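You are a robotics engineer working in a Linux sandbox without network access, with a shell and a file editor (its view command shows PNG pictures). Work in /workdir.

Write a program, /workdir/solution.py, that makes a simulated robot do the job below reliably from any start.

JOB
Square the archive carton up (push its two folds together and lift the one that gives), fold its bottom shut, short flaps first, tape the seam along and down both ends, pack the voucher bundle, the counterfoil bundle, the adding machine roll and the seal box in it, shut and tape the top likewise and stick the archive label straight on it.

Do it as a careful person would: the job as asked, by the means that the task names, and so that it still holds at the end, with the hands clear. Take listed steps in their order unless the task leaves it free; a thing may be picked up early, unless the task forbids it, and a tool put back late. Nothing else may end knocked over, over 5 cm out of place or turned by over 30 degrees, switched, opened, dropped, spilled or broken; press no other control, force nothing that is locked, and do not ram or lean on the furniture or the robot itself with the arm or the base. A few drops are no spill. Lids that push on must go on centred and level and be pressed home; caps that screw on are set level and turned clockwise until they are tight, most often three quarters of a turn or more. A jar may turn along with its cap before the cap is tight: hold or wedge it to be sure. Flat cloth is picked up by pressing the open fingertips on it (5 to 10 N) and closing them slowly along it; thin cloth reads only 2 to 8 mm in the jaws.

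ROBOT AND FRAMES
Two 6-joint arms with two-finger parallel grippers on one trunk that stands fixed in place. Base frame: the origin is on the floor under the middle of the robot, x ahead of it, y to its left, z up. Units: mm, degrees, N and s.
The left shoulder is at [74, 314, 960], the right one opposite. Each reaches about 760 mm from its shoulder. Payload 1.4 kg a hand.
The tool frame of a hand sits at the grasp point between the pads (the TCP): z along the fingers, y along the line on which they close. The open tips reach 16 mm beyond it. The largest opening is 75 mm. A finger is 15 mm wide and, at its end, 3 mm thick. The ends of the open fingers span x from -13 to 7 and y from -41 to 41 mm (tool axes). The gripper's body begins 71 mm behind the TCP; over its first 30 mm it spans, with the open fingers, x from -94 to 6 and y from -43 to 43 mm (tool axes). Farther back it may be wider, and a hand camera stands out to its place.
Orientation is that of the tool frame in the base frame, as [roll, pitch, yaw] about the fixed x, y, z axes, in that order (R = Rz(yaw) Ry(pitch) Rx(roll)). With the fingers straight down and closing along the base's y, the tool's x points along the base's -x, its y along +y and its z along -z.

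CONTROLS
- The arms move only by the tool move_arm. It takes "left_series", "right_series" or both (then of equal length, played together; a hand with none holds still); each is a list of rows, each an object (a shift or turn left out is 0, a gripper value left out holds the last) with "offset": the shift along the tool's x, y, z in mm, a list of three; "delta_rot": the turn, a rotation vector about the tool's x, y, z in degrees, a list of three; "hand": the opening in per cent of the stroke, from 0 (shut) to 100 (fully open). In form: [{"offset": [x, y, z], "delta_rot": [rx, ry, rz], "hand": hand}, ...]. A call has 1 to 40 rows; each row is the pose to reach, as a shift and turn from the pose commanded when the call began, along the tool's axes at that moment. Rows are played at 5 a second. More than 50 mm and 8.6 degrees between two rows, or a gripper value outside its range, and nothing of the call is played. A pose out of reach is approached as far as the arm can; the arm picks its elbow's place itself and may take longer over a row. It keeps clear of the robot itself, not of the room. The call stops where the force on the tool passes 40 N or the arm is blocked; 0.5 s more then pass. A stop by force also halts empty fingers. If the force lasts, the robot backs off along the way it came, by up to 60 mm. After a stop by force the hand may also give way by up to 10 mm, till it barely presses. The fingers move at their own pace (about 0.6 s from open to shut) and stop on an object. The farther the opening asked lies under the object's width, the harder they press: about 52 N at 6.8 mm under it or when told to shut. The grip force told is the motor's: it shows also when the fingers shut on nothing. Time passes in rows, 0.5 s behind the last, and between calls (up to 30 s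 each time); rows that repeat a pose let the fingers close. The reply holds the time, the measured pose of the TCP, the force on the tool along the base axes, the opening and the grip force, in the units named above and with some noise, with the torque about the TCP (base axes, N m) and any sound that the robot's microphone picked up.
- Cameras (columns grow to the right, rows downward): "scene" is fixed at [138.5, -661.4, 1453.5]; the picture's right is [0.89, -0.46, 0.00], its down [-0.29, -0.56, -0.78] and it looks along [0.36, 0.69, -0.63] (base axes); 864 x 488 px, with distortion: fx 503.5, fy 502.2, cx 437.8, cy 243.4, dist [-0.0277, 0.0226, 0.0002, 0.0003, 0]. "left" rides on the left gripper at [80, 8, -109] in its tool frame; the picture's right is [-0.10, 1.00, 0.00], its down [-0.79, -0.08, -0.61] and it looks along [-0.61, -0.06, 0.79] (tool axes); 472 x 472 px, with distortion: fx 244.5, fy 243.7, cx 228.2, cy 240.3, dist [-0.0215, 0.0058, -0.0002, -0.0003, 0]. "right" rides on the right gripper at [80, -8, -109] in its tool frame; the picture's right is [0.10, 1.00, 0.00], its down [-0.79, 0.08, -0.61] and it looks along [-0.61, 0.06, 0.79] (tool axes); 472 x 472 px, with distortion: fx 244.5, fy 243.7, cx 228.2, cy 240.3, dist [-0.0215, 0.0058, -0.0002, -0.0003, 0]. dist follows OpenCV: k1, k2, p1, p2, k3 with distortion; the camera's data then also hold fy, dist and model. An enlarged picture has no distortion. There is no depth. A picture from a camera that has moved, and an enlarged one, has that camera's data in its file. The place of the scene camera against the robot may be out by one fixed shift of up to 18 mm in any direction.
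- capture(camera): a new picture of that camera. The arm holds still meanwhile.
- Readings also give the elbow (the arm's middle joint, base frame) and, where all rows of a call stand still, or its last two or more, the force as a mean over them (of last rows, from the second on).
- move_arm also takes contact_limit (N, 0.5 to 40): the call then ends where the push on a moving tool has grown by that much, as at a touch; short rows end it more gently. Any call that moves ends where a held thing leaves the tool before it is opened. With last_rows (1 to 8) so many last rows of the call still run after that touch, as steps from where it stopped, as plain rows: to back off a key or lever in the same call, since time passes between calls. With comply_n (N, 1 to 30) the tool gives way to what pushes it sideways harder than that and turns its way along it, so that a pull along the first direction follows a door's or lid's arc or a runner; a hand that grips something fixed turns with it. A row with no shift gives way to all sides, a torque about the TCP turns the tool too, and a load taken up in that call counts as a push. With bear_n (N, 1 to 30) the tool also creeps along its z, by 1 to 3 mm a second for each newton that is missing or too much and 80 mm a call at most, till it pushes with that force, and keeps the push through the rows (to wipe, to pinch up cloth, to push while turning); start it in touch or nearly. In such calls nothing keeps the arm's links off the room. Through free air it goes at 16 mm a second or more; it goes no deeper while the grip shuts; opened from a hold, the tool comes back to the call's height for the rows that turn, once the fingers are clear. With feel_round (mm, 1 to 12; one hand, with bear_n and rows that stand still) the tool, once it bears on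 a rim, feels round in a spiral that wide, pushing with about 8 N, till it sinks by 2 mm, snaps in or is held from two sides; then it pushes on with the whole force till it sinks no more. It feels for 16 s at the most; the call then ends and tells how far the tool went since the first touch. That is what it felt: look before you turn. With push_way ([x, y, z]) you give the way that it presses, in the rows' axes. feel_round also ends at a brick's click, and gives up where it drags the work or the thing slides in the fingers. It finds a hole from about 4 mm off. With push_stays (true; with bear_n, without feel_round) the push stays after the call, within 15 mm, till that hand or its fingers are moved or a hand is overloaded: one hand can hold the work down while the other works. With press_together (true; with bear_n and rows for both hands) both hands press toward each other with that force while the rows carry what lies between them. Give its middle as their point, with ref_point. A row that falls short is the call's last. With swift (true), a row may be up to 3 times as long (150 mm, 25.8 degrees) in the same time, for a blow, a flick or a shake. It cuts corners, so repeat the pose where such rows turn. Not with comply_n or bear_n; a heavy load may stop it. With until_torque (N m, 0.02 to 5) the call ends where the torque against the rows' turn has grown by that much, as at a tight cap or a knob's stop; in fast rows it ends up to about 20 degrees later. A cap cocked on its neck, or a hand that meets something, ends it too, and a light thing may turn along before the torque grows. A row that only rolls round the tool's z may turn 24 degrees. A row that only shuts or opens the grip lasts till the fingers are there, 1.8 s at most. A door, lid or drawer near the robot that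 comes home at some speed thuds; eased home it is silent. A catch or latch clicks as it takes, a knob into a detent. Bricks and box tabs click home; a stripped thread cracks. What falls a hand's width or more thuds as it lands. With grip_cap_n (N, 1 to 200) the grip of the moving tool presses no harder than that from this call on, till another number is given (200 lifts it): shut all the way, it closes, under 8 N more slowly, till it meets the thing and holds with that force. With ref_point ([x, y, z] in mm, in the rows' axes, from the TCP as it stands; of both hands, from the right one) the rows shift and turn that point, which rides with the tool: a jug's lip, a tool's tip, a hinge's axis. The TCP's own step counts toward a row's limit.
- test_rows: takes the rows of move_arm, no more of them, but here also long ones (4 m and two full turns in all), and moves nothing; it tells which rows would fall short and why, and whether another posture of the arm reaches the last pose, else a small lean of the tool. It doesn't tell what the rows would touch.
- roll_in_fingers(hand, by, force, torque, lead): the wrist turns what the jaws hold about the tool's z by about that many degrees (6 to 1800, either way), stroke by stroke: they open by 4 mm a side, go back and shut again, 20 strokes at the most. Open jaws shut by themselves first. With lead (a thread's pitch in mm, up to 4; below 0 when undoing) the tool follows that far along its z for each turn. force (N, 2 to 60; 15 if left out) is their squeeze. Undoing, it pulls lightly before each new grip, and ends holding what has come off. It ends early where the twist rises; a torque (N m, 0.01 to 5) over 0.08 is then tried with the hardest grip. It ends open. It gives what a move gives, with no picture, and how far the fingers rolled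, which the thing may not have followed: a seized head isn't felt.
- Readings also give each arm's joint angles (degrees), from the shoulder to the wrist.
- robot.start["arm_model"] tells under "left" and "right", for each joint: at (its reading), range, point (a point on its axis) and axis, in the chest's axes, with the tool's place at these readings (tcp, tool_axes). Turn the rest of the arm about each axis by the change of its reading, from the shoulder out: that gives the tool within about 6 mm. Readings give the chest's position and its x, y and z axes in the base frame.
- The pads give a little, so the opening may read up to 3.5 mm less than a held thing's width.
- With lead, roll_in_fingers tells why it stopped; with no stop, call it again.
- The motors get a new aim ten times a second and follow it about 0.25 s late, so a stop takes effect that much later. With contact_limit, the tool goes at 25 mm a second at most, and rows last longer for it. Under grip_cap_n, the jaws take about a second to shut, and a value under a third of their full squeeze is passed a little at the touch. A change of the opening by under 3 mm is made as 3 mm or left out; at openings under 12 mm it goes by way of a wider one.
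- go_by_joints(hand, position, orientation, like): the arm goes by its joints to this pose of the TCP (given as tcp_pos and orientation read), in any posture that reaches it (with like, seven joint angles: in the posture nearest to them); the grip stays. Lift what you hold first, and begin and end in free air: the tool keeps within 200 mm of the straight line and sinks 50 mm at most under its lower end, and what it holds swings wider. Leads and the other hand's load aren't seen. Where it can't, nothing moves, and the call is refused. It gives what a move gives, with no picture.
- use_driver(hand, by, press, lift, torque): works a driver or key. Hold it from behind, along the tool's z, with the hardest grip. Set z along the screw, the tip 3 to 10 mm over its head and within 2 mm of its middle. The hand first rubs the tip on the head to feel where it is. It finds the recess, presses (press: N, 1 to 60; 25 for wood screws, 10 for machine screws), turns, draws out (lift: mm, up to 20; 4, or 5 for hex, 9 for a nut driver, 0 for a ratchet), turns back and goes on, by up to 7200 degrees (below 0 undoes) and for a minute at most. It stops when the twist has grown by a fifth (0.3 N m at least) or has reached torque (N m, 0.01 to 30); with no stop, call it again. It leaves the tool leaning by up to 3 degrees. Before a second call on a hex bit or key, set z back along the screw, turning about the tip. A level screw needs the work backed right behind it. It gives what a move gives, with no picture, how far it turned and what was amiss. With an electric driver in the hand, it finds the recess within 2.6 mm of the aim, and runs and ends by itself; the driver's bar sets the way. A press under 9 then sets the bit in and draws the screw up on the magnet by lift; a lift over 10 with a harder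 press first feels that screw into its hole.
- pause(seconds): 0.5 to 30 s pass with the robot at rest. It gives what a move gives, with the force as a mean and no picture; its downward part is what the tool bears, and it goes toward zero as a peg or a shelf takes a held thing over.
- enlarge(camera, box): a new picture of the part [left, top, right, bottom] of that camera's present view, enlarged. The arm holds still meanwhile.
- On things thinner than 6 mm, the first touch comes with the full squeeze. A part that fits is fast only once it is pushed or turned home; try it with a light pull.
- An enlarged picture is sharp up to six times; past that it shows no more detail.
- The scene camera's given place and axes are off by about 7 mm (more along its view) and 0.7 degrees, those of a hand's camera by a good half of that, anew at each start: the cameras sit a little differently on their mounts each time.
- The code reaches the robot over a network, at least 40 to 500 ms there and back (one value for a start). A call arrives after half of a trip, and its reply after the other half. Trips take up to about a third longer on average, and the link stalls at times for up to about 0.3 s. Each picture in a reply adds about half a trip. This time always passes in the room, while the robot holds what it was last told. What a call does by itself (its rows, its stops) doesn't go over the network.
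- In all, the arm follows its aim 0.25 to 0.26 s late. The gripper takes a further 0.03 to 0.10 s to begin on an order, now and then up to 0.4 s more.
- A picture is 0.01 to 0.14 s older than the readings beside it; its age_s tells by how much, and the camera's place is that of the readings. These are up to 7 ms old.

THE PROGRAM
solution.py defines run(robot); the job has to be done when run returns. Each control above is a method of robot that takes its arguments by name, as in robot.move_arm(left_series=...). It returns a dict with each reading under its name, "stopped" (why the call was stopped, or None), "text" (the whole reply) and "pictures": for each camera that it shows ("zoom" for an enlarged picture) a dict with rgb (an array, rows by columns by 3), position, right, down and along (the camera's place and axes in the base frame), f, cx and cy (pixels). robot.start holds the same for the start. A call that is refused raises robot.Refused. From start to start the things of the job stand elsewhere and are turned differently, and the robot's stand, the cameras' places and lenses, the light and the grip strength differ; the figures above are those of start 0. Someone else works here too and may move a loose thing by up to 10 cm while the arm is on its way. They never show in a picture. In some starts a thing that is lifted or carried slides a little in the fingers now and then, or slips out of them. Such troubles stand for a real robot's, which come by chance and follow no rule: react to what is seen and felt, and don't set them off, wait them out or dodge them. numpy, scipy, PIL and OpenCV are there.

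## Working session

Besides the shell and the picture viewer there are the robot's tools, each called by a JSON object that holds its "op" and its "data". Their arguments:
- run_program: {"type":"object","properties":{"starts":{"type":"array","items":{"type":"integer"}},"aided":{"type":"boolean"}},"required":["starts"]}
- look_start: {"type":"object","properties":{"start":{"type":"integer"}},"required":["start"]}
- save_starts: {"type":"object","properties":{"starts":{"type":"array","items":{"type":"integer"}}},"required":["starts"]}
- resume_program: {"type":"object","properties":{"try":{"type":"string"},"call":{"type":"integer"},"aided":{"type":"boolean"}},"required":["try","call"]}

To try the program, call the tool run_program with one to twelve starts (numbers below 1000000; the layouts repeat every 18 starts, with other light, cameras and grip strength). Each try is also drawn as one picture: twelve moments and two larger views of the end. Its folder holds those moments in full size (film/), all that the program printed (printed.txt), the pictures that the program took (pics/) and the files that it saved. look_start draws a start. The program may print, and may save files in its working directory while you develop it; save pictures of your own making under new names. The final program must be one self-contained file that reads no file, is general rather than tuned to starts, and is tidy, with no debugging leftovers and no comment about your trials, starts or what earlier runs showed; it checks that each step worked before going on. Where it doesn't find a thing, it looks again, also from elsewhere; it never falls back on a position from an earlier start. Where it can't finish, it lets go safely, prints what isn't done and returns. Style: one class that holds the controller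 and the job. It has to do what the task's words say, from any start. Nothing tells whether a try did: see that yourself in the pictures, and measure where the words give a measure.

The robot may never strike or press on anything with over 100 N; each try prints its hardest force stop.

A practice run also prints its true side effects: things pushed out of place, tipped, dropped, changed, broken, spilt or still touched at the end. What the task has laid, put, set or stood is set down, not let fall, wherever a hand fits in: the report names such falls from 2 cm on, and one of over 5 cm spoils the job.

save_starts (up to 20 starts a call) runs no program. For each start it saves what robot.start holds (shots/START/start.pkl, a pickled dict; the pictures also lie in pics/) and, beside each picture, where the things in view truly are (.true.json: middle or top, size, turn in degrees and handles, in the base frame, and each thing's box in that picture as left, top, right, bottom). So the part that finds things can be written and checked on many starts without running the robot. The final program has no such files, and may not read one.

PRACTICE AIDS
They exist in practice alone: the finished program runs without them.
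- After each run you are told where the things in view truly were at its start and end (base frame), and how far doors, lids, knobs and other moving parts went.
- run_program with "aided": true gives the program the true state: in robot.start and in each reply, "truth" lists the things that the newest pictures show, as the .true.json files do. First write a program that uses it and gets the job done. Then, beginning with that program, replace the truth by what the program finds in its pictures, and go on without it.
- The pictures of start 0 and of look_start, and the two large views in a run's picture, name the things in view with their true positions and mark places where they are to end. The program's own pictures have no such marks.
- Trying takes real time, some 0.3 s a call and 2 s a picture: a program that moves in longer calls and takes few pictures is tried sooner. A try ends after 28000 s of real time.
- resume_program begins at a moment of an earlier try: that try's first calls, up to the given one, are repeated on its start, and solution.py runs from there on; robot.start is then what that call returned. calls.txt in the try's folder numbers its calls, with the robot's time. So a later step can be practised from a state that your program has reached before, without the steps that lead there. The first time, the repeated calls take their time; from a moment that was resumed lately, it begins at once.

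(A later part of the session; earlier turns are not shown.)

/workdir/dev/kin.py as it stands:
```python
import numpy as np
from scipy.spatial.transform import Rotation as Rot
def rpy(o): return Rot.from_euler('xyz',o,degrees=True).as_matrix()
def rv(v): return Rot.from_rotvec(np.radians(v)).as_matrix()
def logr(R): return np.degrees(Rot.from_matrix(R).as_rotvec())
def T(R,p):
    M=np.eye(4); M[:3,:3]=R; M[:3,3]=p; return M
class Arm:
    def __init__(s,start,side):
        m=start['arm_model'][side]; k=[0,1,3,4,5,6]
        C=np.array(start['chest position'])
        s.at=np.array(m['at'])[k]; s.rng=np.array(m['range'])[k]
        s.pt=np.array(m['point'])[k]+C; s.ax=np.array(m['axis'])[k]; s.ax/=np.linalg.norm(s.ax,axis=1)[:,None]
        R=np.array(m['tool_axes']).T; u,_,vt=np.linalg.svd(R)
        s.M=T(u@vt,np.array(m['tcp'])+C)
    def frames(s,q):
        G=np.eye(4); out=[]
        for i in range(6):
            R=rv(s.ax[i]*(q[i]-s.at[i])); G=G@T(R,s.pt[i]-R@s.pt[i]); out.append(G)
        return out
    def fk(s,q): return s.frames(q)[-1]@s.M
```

```bash
cd /workdir; cat runs/005_start16/printed.txt | grep -v -E "^left|chest"; cat runs/005_start16/calls.txt; ls runs/005_start16/pics
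```

```text
/workdir/runs/005_start16 ['.link', 'solution.py', 'printed.txt', 'pics']
import ok
time: 1.1
right_tcp_pos: [278.9, -437.4, 976.3]
right_orientation: [-179.3, 0.1, 179.9]
right_wrist_force: [-0.1, -0.7, -0.6]
right_mean force: [-0.47, 0.01, -0.21]
right_wrist_torque: [0.02, -0.02, -0.01]
right_opening: 75.1
right_finger_force: 0.1
right_joint angles: [-27.3, 5.0, 0.0, 100.2, 74.4, 90.6, -27.1]
right_elbow: [98.1, -320.0, 1223.2]
right joints allow a turn about the tool's z of: [150.0, -90.0]
time: 3.9
right_tcp_pos: [378.1, -436.9, 975.9]
right_orientation: [-179.4, 0.2, 179.9]
right_wrist_force: [-2.6, 0.4, -1.1]
right_wrist_torque: [0.0, -0.04, 0.02]
right_opening: 75.1
right_finger_force: 0.1
right_joint angles: [-20.5, 25.5, 0.0, 74.1, 80.0, 90.5, -20.4]
right_elbow: [185.2, -347.1, 1197.9]
right joints allow a turn about the tool's z of: [140.0, -100.0]
[] 1.8957524299621582
time: 5.8
right_tcp_pos: [378.2, -436.9, 976.0]
right_orientation: [-179.4, 0.3, 179.9]
right_wrist_force: [-1.4, 0.1, -0.5]
right_mean force: [-0.84, 0.0, -0.37]
right_wrist_torque: [0.0, -0.02, 0.04]
right_opening: 75.1
right_finger_force: 0.1
right_joint angles: [-20.5, 25.5, 0.0, 74.1, 79.9, 90.5, -20.4]
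right_elbow: [185.2, -347.1, 1197.9]
[] 1.228689432144165
taken
['stopped', 'text', 'taken', 'truth', 'pictures'] ['right'] 0.9617242813110352
time: 9.1
right_tcp_pos: [279.0, -437.2, 975.5]
right_orientation: [-179.4, -0.1, 179.8]
right_wrist_force: [1.2, -0.2, 0.2]
right_wrist_torque: [0.01, 0.01, 0.0]
right_opening: 75.1
right_finger_force: 0.0
right_joint angles: [-27.2, 5.2, 0.0, 100.2, 74.4, 90.6, -27.1]
right_elbow: [99.1, -320.0, 1223.0]
right joints allow a turn about the tool's z of: [150.0, -90.0]
2.0065011978149414
{'stopped': None, 'text': 'right hand would fall short: row 1 (row 1: joint 4 at its end (1 is at the shoulder); short by 448.0 mm and 0.0 degrees; no clear posture reaches the last pose from here)', 'right hand would fall short': 'row 1 (row 1: joint 4 at its end (1 is at the shoulder); short by 448.0 mm and 0.0 degrees; no clear posture reaches the last pose from here)', 'truth': [{'name': 'archive carton', 'centre': [480.0, -10.0, 752.0], 'size': [220.0, 91.0, 4.0], 'yaw': -90.0, 'tilt': 0, 'foot_top_z': [750.0, 753.0]}, {'name': 'voucher bundle', 'centre': [394.0, 282.0, 776.0], 'size': [112.0, 50.0, 28.0], 'yaw': -99.0, 'tilt': 0, 'foot_top_z': [762.0, 790.0]}, {'name': 'archive carton inside', 'top': [440.0, -10.0, 828.0], 'size': [208.0, 138.0], 'yaw': -90.0}, {'name': 'counterfoil bundle', 'centre': [590.0, 251.0, 774.0], 'size': [96.0, 44.0, 24.0], 'yaw': -99.0, 'tilt': 0, 'foot_top_z': [762.0, 786.0]}, {'name': 'adding machine roll', 'centre': [499.0, 310.0, 781.0], 'size': [53.0, 53.0, 38.0], 'yaw': -99.0, 'tilt': 0, 'foot_top_z': [762.0, 800.0]}, {'name': 'seal box', 'centre': [485.0, 223.0, 777.0], 'size': [40.0, 70.0, 30.0], 'yaw': -99.0, 'tilt': 0, 'foot_top_z': [762.0, 792.0]}, {'name': 'archive label', 'centre': [413.0, -400.0, 837.0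], 'size': [76.0, 114.0, 0.0], 'yaw': -90.0, 'tilt': 0, 'foot_top_z': [836.0, 838.0]}, {'name': 'label feeder', 'centre': [439.0, -400.0, 799.0], 'size': [120.0, 118.0, 75.0], 'yaw': -90.0, 'tilt': 0, 'foot_top_z': [762.0, 837.0]}, {'name': 'tape board', 'centre': [495.0, -470.0, 764.0], 'size': [330.0, 280.0, 28.0], 'yaw': -90.0, 'tilt': 0, 'foot_top_z': [750.0, 778.0]}, {'name': 'red tape gun', 'centre': [559.0, -472.0, 791.0], 'size': [307.0, 125.0, 58.0], 'yaw': -90.0, 'tilt': 0, 'foot_top_z': [762.0, 820.0], 'handles': [[542.0, -378.0, 791.0]]}, {'name': 'archive carton right bottom flap', 'centre': [400.0, -195.0, 754.0], 'handles': [[370.0, -171.0, 754.0]], 'moves': 'turns', 'axis': [0.0, 1.0, -0.03], 'pivot': [438.0, -195.0, 754.0], 'now': -0.0, 'shut_open': [90.0, 0.0]}, {'name': 'archive carton back bottom flap', 'centre': [396.0, -160.0, 761.0], 'handles': [[366.0, -196.0, 761.0]], 'moves': 'turns', 'axis': [0.0, -1.0, 0.0], 'pivot': [434.0, -160.0, 761.0], 'now': 0.0, 'shut_open': [90.0, 0.0]}, {'name': 'archive carton right wall', 'centre': [480.0, -195.0, 754.0], 'moves': 'turns', 'axis': [-1.0, 0.0, 0.0], 'pivot': [480.0, -120.0, 753.0], 'now': 2.0, 'shut_open': [90.0, 0.0]}, {'name': 'goods board', 'centre': [495.0, 266.0, 764.0], 'size': [160.0, 280.0, 28.0], 'yaw': -99.0, 'tilt': 0, 'foot_top_z': [750.0, 778.0]}, {'name': 'archive carton back wall', 'centre': [480.0, -160.0, 761.0], 'moves': 'turns', 'axis': [-1.0, 0.0, 0.0], 'pivot': [480.0, -270.0, 759.0], 'now': 178.0, 'shut_open': [90.0, 0.0]}], 'pictures': {}}
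time: 20.3
right_tcp_pos: [278.8, -437.1, 975.4]
right_orientation: [-179.4, -0.2, 179.8]
right_wrist_force: [1.2, 0.3, -0.3]
right_mean force: [0.57, -0.14, 0.29]
right_wrist_torque: [0.01, 0.02, -0.03]
right_opening: 75.1
right_finger_force: 0.1
right_joint angles: [-27.2, 5.2, 0.0, 100.2, 74.4, 90.6, -27.1]
right_elbow: [99.1, -320.0, 1223.0]
5.780479192733765
1 1.1 s move_arm
2 3.9 s move_arm
3 5.8 s pause
4 6.1 s capture
5 9.1 s move_arm
6 9.5 s test_rows
7 20.3 s pause
000_left.json
000_left.png
000_right.json
000_right.png
000_scene.json
000_scene.png
005_right.json
005_right.png
```

```bash
cd /workdir
cat > dev/base.py <<'EOF'
import numpy as np, pickle, os, sys, time
from scipy.spatial.transform import Rotation as Rot
from kin import *
SIDES=('left','right')
def inv(M):
    R=M[:3,:3].T; return T(R,-R@M[:3,3])
def unit(v):
    v=np.asarray(v,float); return v/np.linalg.norm(v)
def pose(p,z=(0,0,-1),x=(-1,0,0)):
    z=unit(z); x=np.asarray(x,float); x=unit(x-z*(x@z)); return T(np.c_[x,np.cross(z,x),z],np.asarray(p,float))
def shift(M,d):
    M=M.copy(); M[:3,3]+=d; return M
def turn(M,v,about=None):
    c=M[:3,3] if about is None else np.asarray(about,float); R=rv(np.asarray(v,float))
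    return T(R,c-R@c)@M
def blend(A,B,t):
    return T(A[:3,:3]@rv(logr(A[:3,:3].T@B[:3,:3])*t),A[:3,3]*(1-t)+B[:3,3]*t)
def gap(A,B):
    return np.linalg.norm(A[:3,3]-B[:3,3]),np.linalg.norm(logr(A[:3,:3].T@B[:3,:3]))
def ik(arm,M,q0=None,it=40):
    q=np.array([0,30,70,60,90,0.] if q0 is None else q0,float)
    for _ in range(it):
        G=arm.frames(q); F=G[-1]@arm.M
        e=np.r_[M[:3,3]-F[:3,3],np.radians(logr(M[:3,:3]@F[:3,:3].T))*200]
        if np.linalg.norm(e)<0.05: break
        J=np.zeros((6,6))
        for i in range(6):
            a=G[i][:3,:3]@arm.ax[i]; p=G[i][:3,:3]@arm.pt[i]+G[i][:3,3]
            J[:,i]=np.r_[np.cross(a,F[:3,3]-p),a*200]
        dq=np.degrees(np.linalg.solve(J.T@J+4*np.eye(6),J.T@e)); dq*=min(1,25/np.abs(dq).max())
        q=np.clip(q+dq,arm.rng[:,0],arm.rng[:,1])
    return q,np.linalg.norm(e)
class Ctl:
    def __init__(s,robot,resume=None):
        s.robot=robot; s.n=0; s.logf=open('log.txt','w'); s.truth={}; s.shots=[]
        if resume:
            d=pickle.load(open(f'/workdir/runs/{resume[0]}/state.pkl','rb'))
            s.__dict__.update(d[resume[1]]); s.hist={k:v for k,v in d.items() if k<=resume[1]}
            s.take(robot.start)
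        else:
            s.hist={}
            s.arm={h:Arm(robot.start,h) for h in SIDES}
            s.read={}; s.q={}; s.force={}; s.open={}; s.torque={}
            s.take(robot.start); s.aim={h:s.read[h].copy() for h in SIDES}
    def log(s,*a):
        print(f'[{s.n} t={s.t:.0f}]',*a,file=s.logf,flush=True)
    def save(s):
        import copy
        s.hist[s.n]=copy.deepcopy({k:v for k,v in s.__dict__.items() if k not in('robot','logf','hist','shots')})
    def close(s):
        s.save(); pickle.dump(s.hist,open('state.pkl','wb')); pickle.dump(s.shots,open('shots.pkl','wb'))
    def take(s,r):
        for h in SIDES:
            if h+'_tcp_pos' in r:
                s.read[h]=T(rpy(r[h+'_orientation']),r[h+'_tcp_pos']); s.q[h]=np.array(r[h+'_joint angles'])[[0,1,3,4,5,6]]
                s.force[h]=np.array(r.get(h+'_mean force',r[h+'_wrist_force'])); s.open[h]=r[h+'_opening']; s.torque[h]=np.array(r[h+'_wrist_torque'])
        s.t=r.get('time',getattr(s,'t',0))
        for t in r.get('truth',[]): s.truth[t['name'].replace('archive carton ','')]=t
    def call(s,name,**kw):
        s.save()
        r=getattr(s.robot,name)(**kw); s.n+=1; s.take(r)
        extra=[l for l in r['text'].split('\n') if not l.startswith(('left_','right_','time','chest','left joints','right joints','taken')) and 'times; it has' not in l]
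        if r['stopped'] or extra: s.log(name,'STOP' if r['stopped'] else '',r['stopped'],extra)
        return r
    def status(s,tag=''):
        for h in SIDES:
            s.log(tag,h,'p',s.read[h][:3,3].round(1),'lag',(s.aim[h][:3,3]-s.read[h][:3,3]).round(1),round(gap(s.aim[h],s.read[h])[1],1),'F',s.force[h].round(1),'open',s.open[h],'q',s.q[h].round())
    def shot(s,cam,box=None,tag=''):
        r=s.call('capture',camera=cam) if box is None else s.call('enlarge',camera=cam,box=[int(b) for b in box])
        p=dict(r['pictures'][cam if box is None else 'zoom']); p.update(cam=cam,n=s.n,tag=tag,read={h:s.read[h].copy() for h in SIDES},q={h:s.q[h].copy() for h in SIDES},truth=r.get('truth'),open=dict(s.open))
        s.shots.append(p)
        from PIL import Image
        Image.fromarray(p['rgb']).save(f's{s.n:03d}_{cam}{"_"+tag if tag else ""}.png')
        return p
    def move(s,left=None,right=None,speed=200,spin=40,hand=None,hold=0,**kw):
        """left/right: a pose or list of waypoints (same count for both)"""
        way={h:(list(w) if isinstance(w,list) else [w]) for h,w in zip(SIDES,(left,right)) if w is not None}
        n=max(len(w) for w in way.values())
        for w in way.values(): w+= [w[-1]]*(n-len(w))
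        rows={h:[] for h in way}; last={h:s.aim[h] for h in way}
        for i in range(n):
            k=max(1,int(np.ceil(max(max(gap(last[h],way[h][i])[0]/min(speed/5,48),gap(last[h],way[h][i])[1]/min(spin/5,8.4)) for h in way)-1e-6)))
            for h in way:
                rows[h]+=[blend(last[h],way[h][i],(j+1)/k) for j in range(k)]; last[h]=way[h][i]
        for h in way: rows[h]+=[last[h]]*hold
        N=len(rows[h]); parts=int(np.ceil(N/40)); step=int(np.ceil(N/parts))
        for a in range(0,N,step):
            arg={}
            for h in way:
                I=inv(s.aim[h]); ser=[]
                for M in rows[h][a:a+step]:
                    D=I@M; row={'offset':D[:3,3].tolist(),'delta_rot':logr(D[:3,:3]).tolist()}
                    if hand and h in hand: row['hand']=float(hand[h])
                    ser.append(row)
                arg[h+'_series']=ser
            r=s.call('move_arm',**arg,**kw)
            for h in way: s.aim[h]=s.read[h].copy() if r['stopped'] else rows[h][a:a+step][-1].copy()
            if r['stopped']: break
        return r
    def jpath(s,h,M,n=6):
        q0,_=ik(s.arm[h],s.aim[h],s.q[h]); q1,e=ik(s.arm[h],M,q0)
        if e>1: q1,e=ik(s.arm[h],M)
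        if e>1: s.log('unreachable',h,M[:3,3],round(e,1),q1.round())
        return [s.arm[h].fk(q0+(q1-q0)*(i+1)/n) for i in range(n)]
    def grip(s,h,v,**kw):
        return s.call('move_arm',**{h+'_series':[{'hand':float(v)}]},**kw)
    def angles(s):
        return {k.replace(' flap','').replace('bottom','B').replace('top','T'):v['now'] for k,v in s.truth.items() if 'now' in v and 'drawer' not in k}
EOF
cat > solution.py <<'EOF'
import numpy as np, sys
sys.path.insert(0,'/workdir/dev')
from base import *
def run(robot):
    c=Ctl(robot)
    try:
        rng=np.random.default_rng(1)
        c.move(left=c.jpath('left',pose((250,400,1000))),right=c.jpath('right',pose((250,-400,1000))))
        c.shot('scene')
        for h,sg in (('right',-1),('left',1)):
            k=0
            while k<18:
                p=np.array([rng.uniform(300,480),sg*rng.uniform(-50,420),rng.uniform(920,1050)])
                M=pose(p); M=turn(M,(0,0,rng.uniform(-70,70))); M=turn(M,(rng.uniform(-35,35),rng.uniform(-45,15),0))
                q,e=ik(c.arm[h],M)
                if e>0.5 or (q-c.arm[h].rng[:,0]).min()<4 or (c.arm[h].rng[:,1]-q).min()<4: continue
                path=c.jpath(h,M,8)
                if min(P[2,3] for P in path)<900 or max(P[0,3] for P in path)>500: continue
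                along=M[:3,:3]@np.array([-.61,0,.79]); cp=M[:3,:3]@np.array([80,0,-109])+p
                if along[2]>-0.3: continue
                hit=cp+along*(750-cp[2])/along[2]
                if not(450<hit[0]<900 and abs(hit[1])<420): continue
                c.move(**{h:path},speed=240); c.shot(h); c.status(); k+=1
            c.move(**{h:c.jpath(h,pose((250,sg*400,1000)))})
    finally: c.close()
EOF
```

```text
(no output)
```

{"op": "run_program", "data": {"starts": [16], "aided": true}}

```text
start 16: the program ran to its end; ended at 145 s after 76 calls; force stops 0; side effects: none; picture: runs/006_start16/film.png
truly, at the start (base frame, mm): archive carton middle [480.0, -10.0, 752.0], turned -90.0 degrees; voucher bundle middle [394.0, 282.0, 776.0], turned -99.0 degrees; archive carton inside top [440.0, -10.0, 828.0], turned -90.0 degrees; counterfoil bundle middle [590.0, 251.0, 774.0], turned -99.0 degrees; adding machine roll middle [499.0, 310.0, 781.0], turned -99.0 degrees; seal box middle [485.0, 223.0, 777.0], turned -99.0 degrees; archive label middle [413.0, -400.0, 837.0], turned -90.0 degrees; label feeder middle [439.0, -400.0, 799.0], turned -90.0 degrees; tape board middle [495.0, -470.0, 764.0], turned -90.0 degrees; red tape gun middle [559.0, -472.0, 791.0], turned -90.0 degrees; archive carton right bottom flap middle [400.0, -195.0, 754.0], turned to -0.0 degrees (shut 90.0, open 0.0); archive carton back bottom flap middle [396.0, -160.0, 761.0], turned to 0.0 degrees (shut 90.0, open 0.0); goods board middle [495.0, 266.0, 764.0], turned -99.0 degrees; archive carton back wall middle [480.0, -160.0, 761.0], turned to 178.0 degrees (shut 90.0, open 0.0)
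truly, at the end (base frame, mm): archive carton middle [480.0, -10.0, 752.0], turned -90.0 degrees; voucher bundle middle [394.0, 282.0, 776.0], turned -99.0 degrees; archive carton inside top [440.0, -10.0, 828.0], turned -90.0 degrees; counterfoil bundle middle [590.0, 251.0, 774.0], turned -99.0 degrees; adding machine roll middle [499.0, 310.0, 781.0], turned -99.0 degrees; seal box middle [485.0, 223.0, 777.0], turned -99.0 degrees; archive label middle [413.0, -400.0, 837.0], turned -90.0 degrees; label feeder middle [439.0, -400.0, 799.0], turned -90.0 degrees; archive carton right bottom flap middle [400.0, -195.0, 754.0], turned to -0.0 degrees (shut 90.0, open 0.0); tape board middle [495.0, -470.0, 764.0], turned -90.0 degrees; archive carton back bottom flap middle [396.0, -160.0, 761.0], turned to 0.0 degrees (shut 90.0, open 0.0); goods board middle [495.0, 266.0, 764.0], turned -99.0 degrees; red tape gun middle [559.0, -472.0, 791.0], turned -90.0 degrees; archive carton right wall middle [480.0, -195.0, 754.0], turned to 2.0 degrees (shut 90.0, open 0.0); archive carton back wall middle [480.0, -160.0, 761.0], turned to 178.0 degrees (shut 90.0, open 0.0)
truly, parts that move: archive carton right bottom flap turns from 90 (shut) to 0 (open) degrees: -0 at the start, -0 to -0 on the way, -0 at the end; archive carton back bottom flap turns from 90 (shut) to 0 (open) degrees: 0 at the start, 0 to 0 on the way, 0 at the end; archive carton back wall turns from 90 (shut) to 0 (open) degrees: 178 at the start, 178 to 178 on the way, 178 at the end; archive carton back top flap turns from 90 (shut) to 0 (open) degrees: 0 at the start, 0 to 0 on the way, 0 at the end; archive carton front bottom flap turns from 90 (shut) to 0 (open) degrees: 0 at the start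, 0 to 0 on the way, 0 at the end; archive carton right wall turns from 90 (shut) to 0 (open) degrees: 2 at the start, 2 to 2 on the way, 2 at the end; archive carton right top flap turns from 90 (shut) to 0 (open) degrees: -0 at the start, -0 to -0 on the way, -0 at the end; archive carton left wall turns from 90 (shut) to 0 (open) degrees: 2 at the start, 2 to 2 on the way, 2 at the end
```

```bash
cd /workdir; cat > dev/sheet.py <<'EOF'
import sys,glob,os
from PIL import Image, ImageDraw
def sheet(files,out,cols=4,w=400):
    ims=[Image.open(f).convert('RGB') for f in files]
    ims=[im.resize((w,int(im.height*w/im.width)),Image.LANCZOS) for im in ims]
    rows=[ims[i:i+cols] for i in range(0,len(ims),cols)]
    H=sum(max(i.height for i in r) for r in rows); W=Image.new('RGB',(cols*w,H)); y=0;k=0
    for r in rows:
        for j,im in enumerate(r):
            d=ImageDraw.Draw(im); t=os.path.basename(files[k])[:-4]; d.rectangle([0,0,6*len(t)+4,12],fill='black'); d.text((2,0),t,fill='yellow'); W.paste(im,(j*w,y)); k+=1
        y+=max(i.height for i in r)
    W.save(out)
if __name__=='__main__':
    cols,w=int(sys.argv[1]),int(sys.argv[2]); sheet(sys.argv[3:],'/workdir/sheet.png',cols,w)
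EOF
cd runs/006_start16; grep -v "left p\|right p" log.txt; grep "right p" log.txt | head -18 | cut -c1-150; python3 ../../dev/sheet.py 6 250 s*_right.png s*_left.png
```

```text
[4 t=7]  right p [ 391.4 -396.4  939.9] lag [ 0.7 -0.3 -1.2] 0.3 F [1.4 0.9 1.1] open 75.1 q [ -4.   2. 117.  41. 102. -69.]
[6 t=13]  right p [ 448.8 -145.3  991.2] lag [0.2 3.  0.2] 0.1 F [-3.7 -0.5 -1.4] open 75.1 q [10. 19. 86. 60. 75. 78.]
[8 t=19]  right p [ 339.9 -249.5 1023.6] lag [-1.2 -1.   1.1] 0.6 F [ 0.9 -0.1  0.7] open 75.1 q [ 31.   6.  96.  77. 119. -34.]
[10 t=26]  right p [424.4 -36.  972.1] lag [ 0.   2.1 -0.6] 0.3 F [-0.3 -0.9 -0.5] open 75.1 q [ 40.  34.  63.  79. 116. 108.]
[12 t=30]  right p [ 319.7 -247.4  968.4] lag [-0.6 -0.2  1.1] 0.1 F [-1.1  1.3 -0.8] open 75.1 q [ 10. -12. 118.  53.  83. -20.]
[14 t=34]  right p [425.6  -9.4 969.1] lag [ 0.  -1.1 -0.2] 0.3 F [3.4 1.5 1.1] open 75.1 q [35. 31. 69. 59. 91. 46.]
[16 t=37]  right p [320.9 -44.3 956. ] lag [-1.1 -1.2  0.9] 0.3 F [1.6 1.9 1.2] open 75.1 q [ 46.  26.  77.  79. 106.  72.]
[18 t=40]  right p [ 369.4 -185.8  921.3] lag [-0.8 -1.   0.9] 0.3 F [2.5 0.7 0.5] open 75.1 q [  4.  -4. 131.  20.  61.  14.]
[20 t=45]  right p [ 435.3 -159.1  948. ] lag [-0.6  1.  -0.8] 0.5 F [-2.1 -2.9  0.2] open 75.1 q [ 38.  36.  77.  67. 133. -18.]
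[22 t=50]  right p [ 365.8 -307.8  922.7] lag [-0.5  0.2  0.7] 0.4 F [0.5 0.  0.5] open 75.1 q [  3.   4. 114.  47. 100.   9.]
[24 t=53]  right p [323.5 -54.3 993.2] lag [-0.5 -0.3 -0.1] 0.3 F [-1.  -2.2 -1. ] open 75.1 q [32.  8. 97. 57. 77. 50.]
[26 t=56]  right p [ 315.2 -404.6  989.4] lag [-1.7  2.1  0.8] 0.2 F [-0.9  1.   0.6] open 75.1 q [-17.  -1. 102.  71.  86. -55.]
[28 t=59]  right p [ 327.  -189.7  938.9] lag [ 0.8 -0.1 -0.2] 0.3 F [1.  2.3 1.3] open 75.1 q [ 41.  -4. 124.  40. 125.   4.]
[30 t=62]  right p [ 323.1 -121.2  932.2] lag [-1.8  1.9 -0. ] 0.3 F [-0.4 -1.6 -0.5] open 75.1 q [ 47.  11. 106.  54. 123.  31.]
[32 t=65]  right p [ 339.6 -144.8  979.5] lag [-0.6 -0.1  0.7] 0.4 F [ 0.7  0.4 -1.3] open 75.1 q [ 50.  -0. 115.  43. 131. -12.]
[34 t=68]  right p [446.   18.9 932.9] lag [ 2.7  2.  -0.8] 0.3 F [-2.4 -1.9 -1. ] open 75.1 q [ 43.  33.  76.  41.  94. -23.]
[36 t=71]  right p [ 327.7 -131.4  964.1] lag [-3.9 -0.4 -0. ] 0.1 F [0.9 1.3 1.2] open 75.1 q [ 50.  -3. 118.  40. 123. -10.]
[38 t=75]  right p [ 412.7 -240.8  924. ] lag [1.  1.1 0.2] 0.3 F [-1.8  0.  -0.4] open 75.1 q [  4.  36.  73.  80.  69. -40.]
```

View /workdir/sheet.png

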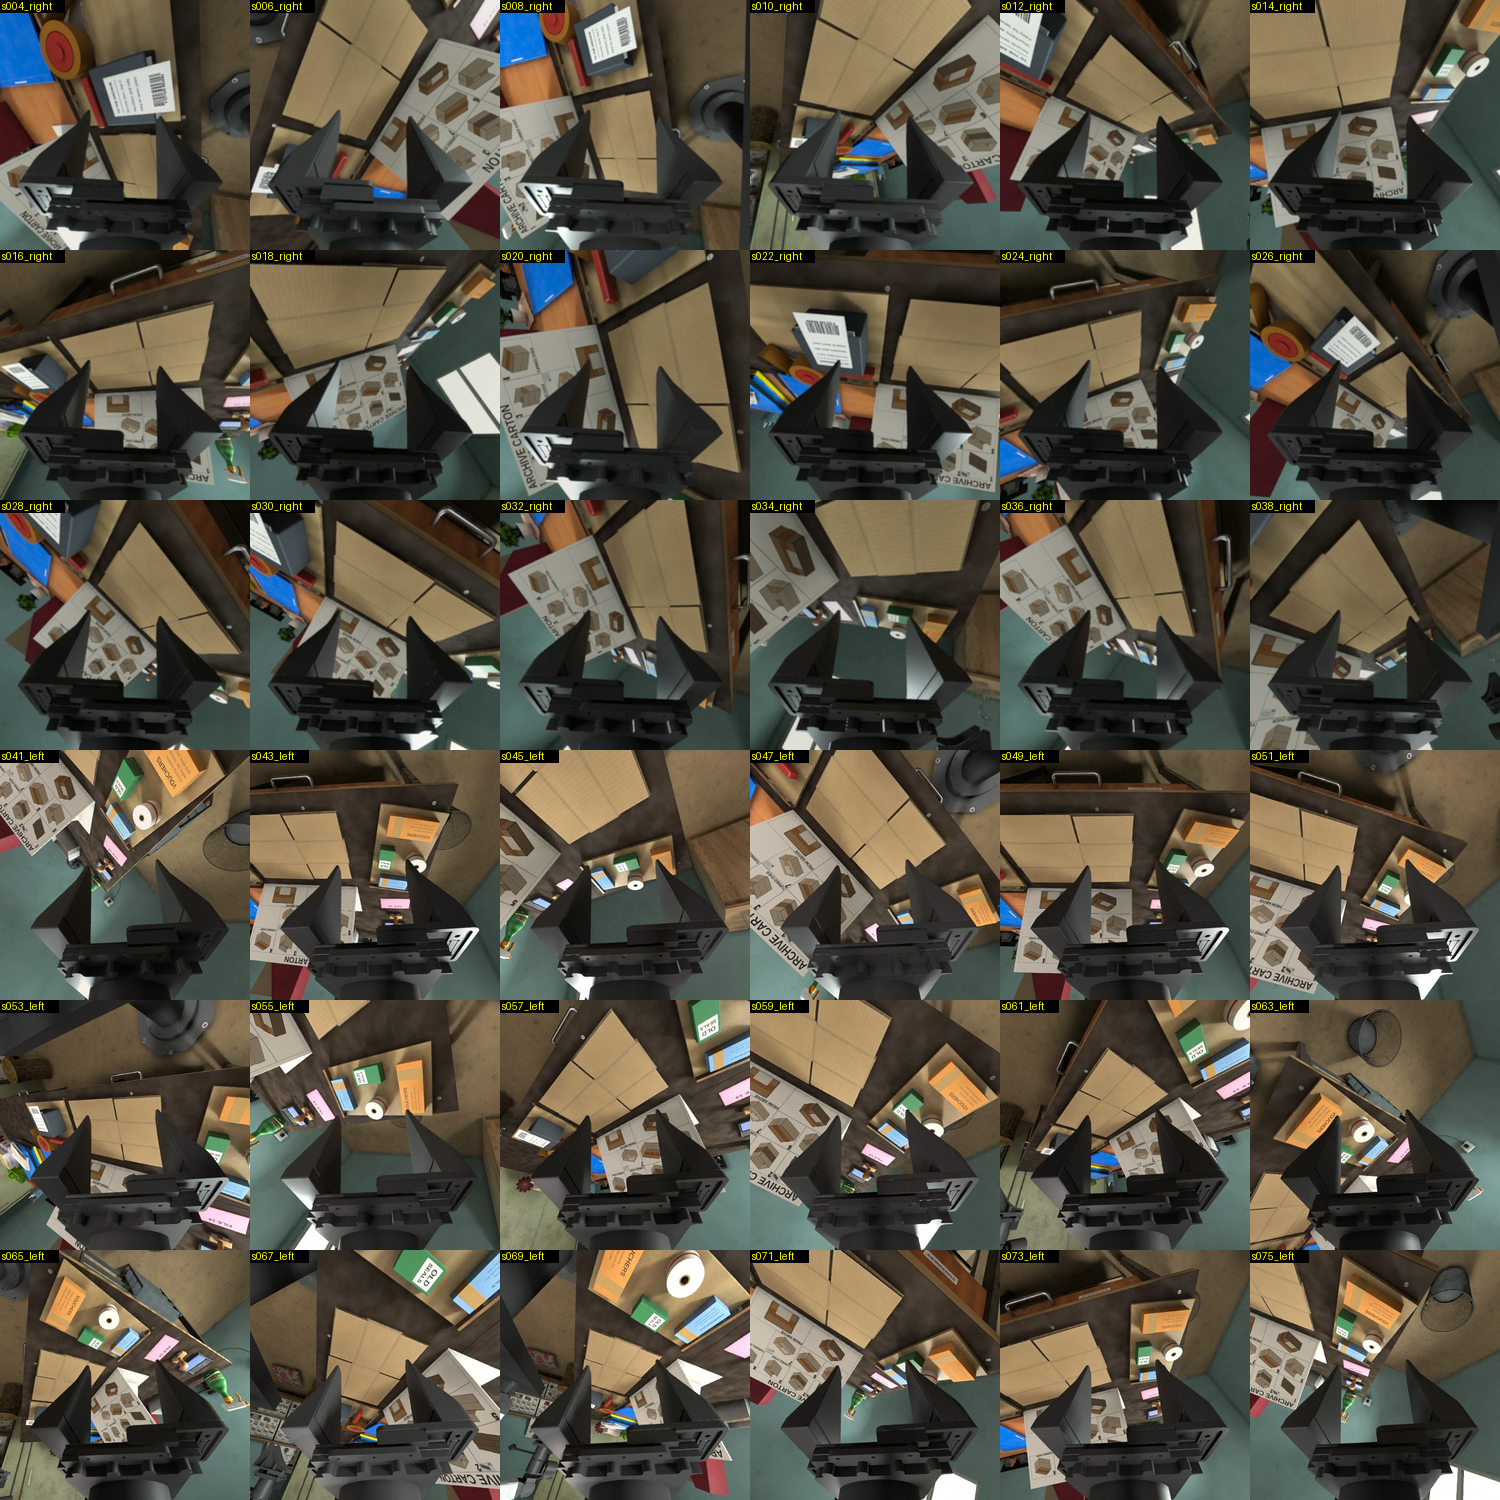

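```bash
cd /workdir; cat > dev/sfm.py <<'EOF'
import numpy as np, cv2, pickle, sys, itertools
from scipy.optimize import least_squares
from scipy.sparse import lil_matrix
from base import *
def camT(p): 
    R=np.c_[p['right'],p['down'],p['along']]; u,_,vt=np.linalg.svd(R); return T(u@vt,p['position'])
def Kof(p): return np.array([[p['f'],0,p['cx']],[0,p.get('fy',p['f']),p['cy']],[0,0,1.]])
def norm(p,uv): return cv2.undistortPoints(np.asarray(uv,float).reshape(-1,1,2),Kof(p),np.asarray(p.get('dist',np.zeros(5)),float)).reshape(-1,2)
def proj(p,C,X):
    I=inv(C); return cv2.projectPoints(np.asarray(X,float).reshape(-1,1,3),cv2.Rodrigues(I[:3,:3])[0],I[:3,3].copy(),Kof(p),np.asarray(p.get('dist',np.zeros(5)),float))[0].reshape(-1,2)
def handmask(shots):
    A=np.array([s['rgb'].astype(float).max(2) for s in shots]); m=(np.percentile(A,75,axis=0)<75)
    m[:205]=False; m[400:]=True
    m=cv2.morphologyEx(m.astype(np.uint8),cv2.MORPH_CLOSE,np.ones((9,9)))
    return cv2.dilate(m,np.ones((9,9)))==0
def feats(p,mask):
    g=cv2.cvtColor(p['rgb'],cv2.COLOR_RGB2GRAY); g=(255*(g/255.)**0.7).astype(np.uint8)
    sift=cv2.SIFT_create(contrastThreshold=0.012,enable_precise_upscale=True)
    af=cv2.AffineFeature_create(sift,2,0)
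    k,d=af.detectAndCompute(g,None if mask is None else mask.astype(np.uint8)*255)
    d=np.sqrt(d/d.sum(1,keepdims=True)).astype(np.float32)
    return np.array([x.pt for x in k]),d
def tri(Cs,xs):
    A=np.zeros((3,3)); b=np.zeros(3)
    for C,x in zip(Cs,xs):
        d=unit(C[:3,:3]@np.r_[x,1]); P=np.eye(3)-np.outer(d,d); A+=P; b+=P@C[:3,3]
    return np.linalg.solve(A+1e-9*np.eye(3),b)
if __name__=='__main__':
    run=sys.argv[1]
    S=pickle.load(open(f'/workdir/runs/{run}/shots.pkl','rb'))
    masks={h:handmask([s for s in S if s['cam']==h]) for h in SIDES}; masks['scene']=None
    F=[feats(s,masks[s['cam']]) for s in S]; print([len(f[0]) for f in F])
    N=[norm(s,f[0]) for s,f in zip(S,F)]; C0=[camT(s) for s in S]
    pairs=[]
    for i,j in itertools.combinations(range(len(S)),2):
        D=F[i][1]@F[j][1].T; b=D.argmax(1); a=np.arange(len(b))
        ok=(D.argmax(0)[b]==a)&(D[a,b]>0.93); a=a[ok]; b=b[ok]
        if len(a)<15: continue
        d1=np.c_[N[i][a],np.ones(len(a))]@C0[i][:3,:3].T; d2=np.c_[N[j][b],np.ones(len(a))]@C0[j][:3,:3].T
        d1/=np.linalg.norm(d1,axis=1)[:,None]; d2/=np.linalg.norm(d2,axis=1)[:,None]
        X1=C0[i][:3,3]+d1*((790-C0[i][2,3])/d1[:,2])[:,None]; X2=C0[j][:3,3]+d2*((790-C0[j][2,3])/d2[:,2])[:,None]
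        ok=(np.linalg.norm(X1-X2,axis=1)<200)&(d1[:,2]<-.1)&(d2[:,2]<-.1); a=a[ok]; b=b[ok]
        if len(a)<15: continue
        E,m=cv2.findEssentialMat(N[i][a],N[j][b],np.eye(3),cv2.RANSAC,0.999,0.8/244)
        if m is None: continue
        m=m.ravel()>0
        if m.sum()>=20: pairs.append((i,j,N[i][a[m]],N[j][b[m]]))
    print(len(pairs),np.bincount([p[0] for p in pairs]+[p[1] for p in pairs]))
    pickle.dump(pairs,open(f'/workdir/runs/{run}/pairs.pkl','wb'))
EOF
cd dev; time python3 sfm.py 006_start16
```

```text
[16076, 4738, 4978, 5259, 5907, 5219, 3707, 5061, 4321, 4759, 4684, 3777, 4862, 6060, 5567, 5478, 3754, 5177, 3096, 6761, 5077, 4419, 6259, 5259, 4692, 5249, 4969, 5951, 5734, 6054, 4114, 7517, 5794, 6691, 5998, 5243, 5470]
601 [36 16 35 28 35 34 35 35 33 32 29 35 30 34 35 35 32 34 31 33 35 31 35 35
 35 35 29 36 34 35 19 32 33 29 35 34 33]
real	2m8.884s
user	3m22.721s
sys	0m17.161s
```

```bash
cd /workdir/dev; cat > ba.py <<'EOF'
from sfm import *
run=sys.argv[1]
S=pickle.load(open(f'/workdir/runs/{run}/shots.pkl','rb')); P=pickle.load(open(f'/workdir/runs/{run}/pairs.pkl','rb'))
C0=np.array([camT(s) for s in S]); n=len(S)
rng=np.random.default_rng(0)
I=[];J=[];A=[];B=[]
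for i,j,a,b in P:
    k=rng.permutation(len(a))[:40]
    if len(a)<30: continue
    I+=[i]*len(k); J+=[j]*len(k); A+=list(a[k]); B+=list(b[k])
I=np.array(I);J=np.array(J);A=np.c_[np.array(A),np.ones(len(A))];B=np.c_[np.array(B),np.ones(len(B))]
A/=np.linalg.norm(A,axis=1)[:,None];B/=np.linalg.norm(B,axis=1)[:,None]
def cams(x):
    x=x.reshape(n,6); return Rot.from_rotvec(np.radians(x[:,:3])).as_matrix()@C0[:,:3,:3],C0[:,:3,3]+x[:,3:]
def epi(R,t):
    a=np.einsum('nij,nj->ni',R[I],A); b=np.einsum('nij,nj->ni',R[J],B); d=t[J]-t[I]
    na=np.cross(d,a); nb=np.cross(d,b)
    return 244*np.einsum('ni,ni->n',na,b)/np.sqrt((na**2).sum(1)+(nb**2).sum(1))
def solve(f,x,scales,it=6):
    for sc in scales:
        for _ in range(it):
            r,pr=f(x); w=1/(1+(r/sc)**2); Jm=np.zeros((len(r),len(x)),np.float32); Jp=np.zeros((len(pr),len(x)))
            for k in range(len(x)):
                y=x.copy(); y[k]+=1e-3; r2,p2=f(y); Jm[:,k]=(r2-r)/1e-3; Jp[:,k]=(p2-pr)/1e-3
            H=((Jm*w[:,None].astype(np.float32)).T@Jm).astype(float)+Jp.T@Jp; g=Jm.T@(w*r)+Jp.T@pr
            x=x-np.linalg.solve(H,g)
        print(sc,np.median(abs(r)),(abs(r)<1).mean())
    return x
def f(x): return epi(*cams(x)),x*np.tile([.2,.2,.2,.05,.05,.05],n)
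x=solve(f,np.zeros(6*n),[10,4,1.5,.7],3)
R,t=cams(x); pickle.dump((R,t),open(f'/workdir/runs/{run}/cams.pkl','wb'))
np.set_printoptions(suppress=True,linewidth=150)
for s,xx in zip(S,x.reshape(n,6)): print(s['cam'],s['n'],xx.round(1))
EOF
time python3 ba.py 006_start16
```

```text
10 0.2729788599726869 0.9374382614422128
4 0.26114415340378655 0.9420010348558258
1.5 0.25633491544424525 0.9431299684839363
0.7 0.25378180342366286 0.9423303071640247
scene 2 [  0.4  -1.2  -1.1 -11.5   7.  -12.8]
right 4 [ 0.3 -1.8  2.4 -5.4 -1.  -1.1]
right 6 [  0.2  -3.    2.1 -17.3  -6.3  -3.7]
right 8 [ 0.6 -0.1  1.6 -3.4  3.1 -2.7]
right 10 [  0.    0.    1.7 -11.7  -3.6  -3.3]
right 12 [-0.  -2.9  2.2 -2.8 -0.4 -3.7]
right 14 [-0.1 -2.3  2.2 -4.3 -7.8 -5.9]
right 16 [ 0.6 -0.2  1.8 -7.  -3.8 -1.9]
right 18 [-0.9 -4.3  1.6 -5.8 -3.  -7.3]
right 20 [-0.1  0.6  1.  -0.3 -1.3 -0.2]
right 22 [ 0.1 -1.7  2.3 -9.9 -5.3 -2.5]
right 24 [ 0.3 -3.1  2.  -7.7 -3.  -8.5]
right 26 [ 0.4 -3.1  2.3 -7.6 -1.7 -6.6]
right 28 [-0.9 -0.4  1.7 -2.8  0.6  1.3]
right 30 [-0.6 -0.1  1.5 -2.6 -1.1 -0.8]
right 32 [-1.3 -0.4  1.4 -1.   3.4  1.6]
right 34 [-0.4 -2.3  2.4  5.7  0.3  0.9]
right 36 [-1.  -0.9  1.8 -0.1  2.2  0.8]
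right 38 [ 1.8 -3.9  1.8 -2.  -2.4 -9.3]
left 41 [-4.1  1.6 -0.4 13.  -2.4 10.4]
left 43 [-1.1  2.5  0.8  5.5  0.6  5.4]
left 45 [-0.4  2.1  1.3  7.4  4.2  1.9]
left 47 [-0.1  3.1  0.2  5.3  2.4  3.3]
left 49 [0.3 2.6 1.  4.5 4.8 2.9]
left 51 [-0.6  2.6  0.8  6.7  1.3  5.7]
left 53 [0.2 2.9 0.7 7.7 0.5 7.7]
left 55 [-2.8  2.1 -0.2  8.8  2.3  6.2]
left 57 [0.3 2.8 0.8 0.6 2.7 2.9]
left 59 [-1.3  2.9  0.4  7.   1.   6.9]
left 61 [0.  2.9 0.6 0.8 4.7 1. ]
left 63 [-2.2  1.3  0.4  7.5 -1.7 -3.1]
left 65 [-2.3  1.8  0.8  3.5 -4.  -1.4]
left 67 [0.2 2.7 1.2 0.2 1.4 4.6]
left 69 [-1.   2.4  1.   2.1 -2.   2.7]
left 71 [-0.3  2.6 -0.5  4.8  8.   0.6]
left 73 [-0.1  2.2  0.9  3.2  2.9  2.3]
left 75 [-3.4  1.8 -0.   8.8 -2.6  5.5]
real	0m7.076s
user	0m8.434s
sys	0m0.252s
```

```bash
cd /workdir/dev; cat > ba2.py <<'EOF'
import re
src=open('ba.py').read().split('def f(x)')[0]; exec(src)
st=pickle.load(open(f'/workdir/runs/{run}/state.pkl','rb')); arm=st[0]['arm']
np.set_printoptions(suppress=True,linewidth=170,precision=2)
Rf,tf=pickle.load(open(f'/workdir/runs/{run}/cams.pkl','rb'))
def tau(a,q):
    G=a.frames(q); P=lambda i,p:G[i][:3,:3]@p+G[i][:3,3]
    ms=[(1,(a.pt[1]+a.pt[2])/2,1.5),(2,(a.pt[2]+a.pt[3])/2,1.0),(3,(a.pt[3]+a.pt[4])/2,.45),(4,a.pt[5],.4),(5,a.pt[5]+a.M[:3,2]*50,.7)]
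    t=np.zeros(6)
    for i in range(6):
        for l,p,m in ms:
            if l>=i: t[i]+=np.cross((P(l,p)-P(i,a.pt[i]))/1000,[0,0,-9.81*m])@(G[i][:3,:3]@a.ax[i])
    return t
for s in S:
    h=s['cam']
    if h!='scene':
        s['tau']=tau(arm[h],s['q'][h]); s['fk']=arm[h].fk(s['q'][h]); s['mount']=inv(s['read'][h])@camT(s)
        s['last']=np.sign(s['q'][h]-st[s['n']-2]['q'][h])
print('fk vs read',np.array([gap(s['fk'],s['read'][s['cam']]) for s in S[1:]]).max(0))
print(np.array([s['tau'] for s in S[1:8]]))
def small(v): return T(rv(v[:3]),v[3:])
def run_model(terms):
    m=6*(len(terms)+1)
    def model(x):
        out=[]
        for s,C in zip(S,C0):
            h=s['cam']
            if h=='scene': out.append(C@small(x[:6])); continue
            y=x[6:6+m] if h=='left' else x[6+m:]; q=s['q'][h].copy(); dq=0; B=np.eye(4); Tl=np.eye(4)
            for k,tm in enumerate(terms):
                v=y[6+6*k:12+6*k]
                if tm=='off': dq=dq+v
                if tm=='flex': dq=dq+v*s['tau']
                if tm=='play': dq=dq+v*np.tanh(s['tau']/.1)
                if tm=='last': dq=dq+v*s['last']
                if tm=='gain': dq=dq+v*np.radians(q-[0,30,70,60,90,0])
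                if tm=='base': B=T(np.eye(3),arm[h].pt[1])@small(v)@T(np.eye(3),-arm[h].pt[1])
            out.append(B@arm[h].fk(q+dq)@inv(s['fk'])@s['read'][h]@s['mount']@small(y[:6]))
        out=np.array(out); return out[:,:3,:3],out[:,:3,3]
    sig={'off':[2]*6,'flex':[1]*6,'play':[1]*6,'last':[1]*6,'gain':[1]*6,'base':[.5,.5,.5,3,3,3]}
    one=np.r_[[.4]*3,[3]*3,np.concatenate([sig[t] for t in terms])]; sg=np.r_[[.7]*3,[10]*3,one,one]
    x=solve(lambda x:(epi(*model(x)),x/sg),np.zeros(len(sg)),[10,2],3)
    print(terms); print('scene',x[:6]); print(x[6:].reshape(-1,6))
    R,t=model(x)
    # align the free solution
    D=np.array([logr(Rf[k]@R[k].T) for k in range(n)]); mu=t[1:].mean(0)
    Ra=rv(D[1:].mean(0)); tt=(t-mu)@Ra.T; sc=((tf[1:]-tf[1:].mean(0))*tt[1:]).sum()/(tt[1:]**2).sum(); E=(tf-tf[1:].mean(0))/sc-tt
    print('rms rot',(D[1:]-D[1:].mean(0)).std(0),'pos',E[1:].std(0),sc)
    return R,t
for terms in (['off'],['off','flex'],['off','flex','play'],['off','flex','last'],['off','flex','gain'],['off','flex','base']): R,t=run_model(terms)
EOF
time python3 ba2.py 006_start16
```

```text
fk vs read [0.77 0.14]
[[ 0.    5.82  5.58  0.67 -0.13  0.  ]
 [ 0.    8.34  5.62  0.54  0.18 -0.  ]
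 [ 0.    6.04  5.19  0.12 -0.35  0.  ]
 [ 0.    9.96  5.24  0.21 -0.31 -0.  ]
 [ 0.    4.    5.75  0.68  0.08  0.  ]
 [ 0.   10.16  5.75  0.69 -0.01 -0.  ]
 [ 0.    8.83  5.1   0.03 -0.2   0.  ]]
10 0.3755531513375336 0.8883296486194082
2 0.37103688241743027 0.8880944541135519
['off']
scene [-0.54 -0.91 -1.45  0.85 -2.49  4.41]
[[ 0.38 -0.03  0.27 -0.85  1.55 -3.26]
 [-2.06  1.27 -0.33  2.49 -1.75  2.18]
 [-0.21 -0.36  0.04 -2.47 -0.    0.84]
 [ 0.77  0.95 -0.18 -1.24 -1.42 -4.09]]
rms rot [0.17 0.13 0.21] pos [0.8 1.4 0.8] 0.9937880472257106
10 0.330856105235789 0.9146243943741474
2 0.32675788234127706 0.915612211298744
['off', 'flex']
scene [-0.61 -0.89 -1.51  0.64 -1.46  9.27]
[[ 0.49 -0.11  0.46 -1.03  0.51  0.11]
 [-2.07  0.01 -1.12  2.35 -1.82  2.4 ]
 [ 0.    0.08  0.26  0.19  0.65 -0.  ]
 [-0.1  -0.2  -0.18 -2.84 -0.89  4.67]
 [ 0.91 -0.19  1.57 -1.48 -1.42 -3.87]
 [ 0.    0.06 -0.22  0.67  0.64  0.  ]]
rms rot [0.11 0.12 0.14] pos [0.93 0.79 0.81] 0.9977111416521669
10 0.30979483586265844 0.9239380968060587
2 0.3076341626492683 0.926290041864622
['off', 'flex', 'play']
scene [-0.62 -0.86 -1.51  0.47 -0.99 10.74]
[[ 0.47  0.01  0.24 -1.35  0.27  0.56]
 [-1.94  0.02  0.09  1.91 -1.78  2.31]
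 [ 0.    0.07  0.09  0.28  0.56 -0.  ]
 [ 0.    0.01  0.02  0.22  0.06 -0.  ]
 [-0.1  -0.17 -0.16 -3.03 -0.8   4.68]
 [ 0.91 -0.19  1.55 -1.69 -1.45 -3.87]
 [ 0.    0.06 -0.24  0.63 -0.17  0.  ]
 [ 0.   -0.05  0.39  0.06  0.28  0.01]]
rms rot [0.1  0.1  0.14] pos [0.89 0.8  0.72] 0.9986137617538425
10 0.29526715055820113 0.9320287878075169
2 0.28991331386383906 0.9318876711040031
['off', 'flex', 'last']
scene [-0.62 -0.75 -1.53 -1.79 -2.83  9.88]
[[ 0.47 -0.04  0.27 -1.37  0.82  0.24]
 [-2.11  0.26 -0.79  2.36 -1.91  2.12]
 [ 0.    0.07  0.16  0.26  0.69 -0.  ]
 [-0.1  -0.05 -0.04 -0.05 -0.02 -0.04]
 [-0.11 -0.14 -0.22 -3.6  -0.4   3.01]
 [ 0.89  0.25 -0.23 -1.39 -1.43 -3.88]
 [ 0.    0.05  0.06  0.31  0.56  0.  ]
 [-0.13 -0.03 -0.    0.02 -0.01 -0.05]]
rms rot [0.09 0.1  0.09] pos [0.69 0.63 0.63] 0.9970182854076536
10 0.3197090388614209 0.9186227009737052
2 0.3153588146182453 0.9191401288865892
['off', 'flex', 'gain']
scene [-0.61 -0.81 -1.42 -0.36 -1.31 13.63]
[[ 0.45 -0.04  0.38 -1.28  1.02  0.21]
 [-1.85  1.37 -0.69  1.94 -1.85  2.33]
 [ 0.   -0.08  0.28  0.08  1.4  -0.  ]
 [-0.24  0.5  -0.56 -0.37  0.55 -0.07]
 [-0.18 -0.19 -0.19 -2.75 -0.96  4.76]
 [ 0.93 -1.08  2.46 -1.73 -1.42 -3.83]
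 [ 0.    0.15 -0.33  0.76  3.11  0.  ]
 [-0.1  -0.98 -0.17  0.02  1.61  0.  ]]
rms rot [0.11 0.11 0.12] pos [0.84 0.81 0.75] 0.999861338664171
10 0.32640876795672913 0.9138717719554071
2 0.32308011346919024 0.9158003669034291
['off', 'flex', 'base']
scene [-0.41 -0.73 -1.07  0.89 -0.2   6.24]
[[ 0.46 -0.1   0.42 -1.06  0.41 -0.64]
 [-1.46  0.16 -1.02  2.2  -1.84  2.39]
 [ 0.    0.06  0.24  0.16  0.49 -0.  ]
 [-0.   -0.08  0.1   2.5   1.09 -0.05]
 [-0.13 -0.17 -0.21 -2.88 -1.22  4.23]
 [ 0.42  0.05  1.59 -1.53 -1.43 -3.82]
 [ 0.    0.04 -0.25  0.68  0.52  0.  ]
 [-0.16 -0.13  0.05 -2.67 -0.93  0.57]]
rms rot [0.11 0.11 0.14] pos [0.86 0.75 0.79] 0.9947991935814617
real	0m10.598s
user	0m14.468s
sys	0m0.076s
```

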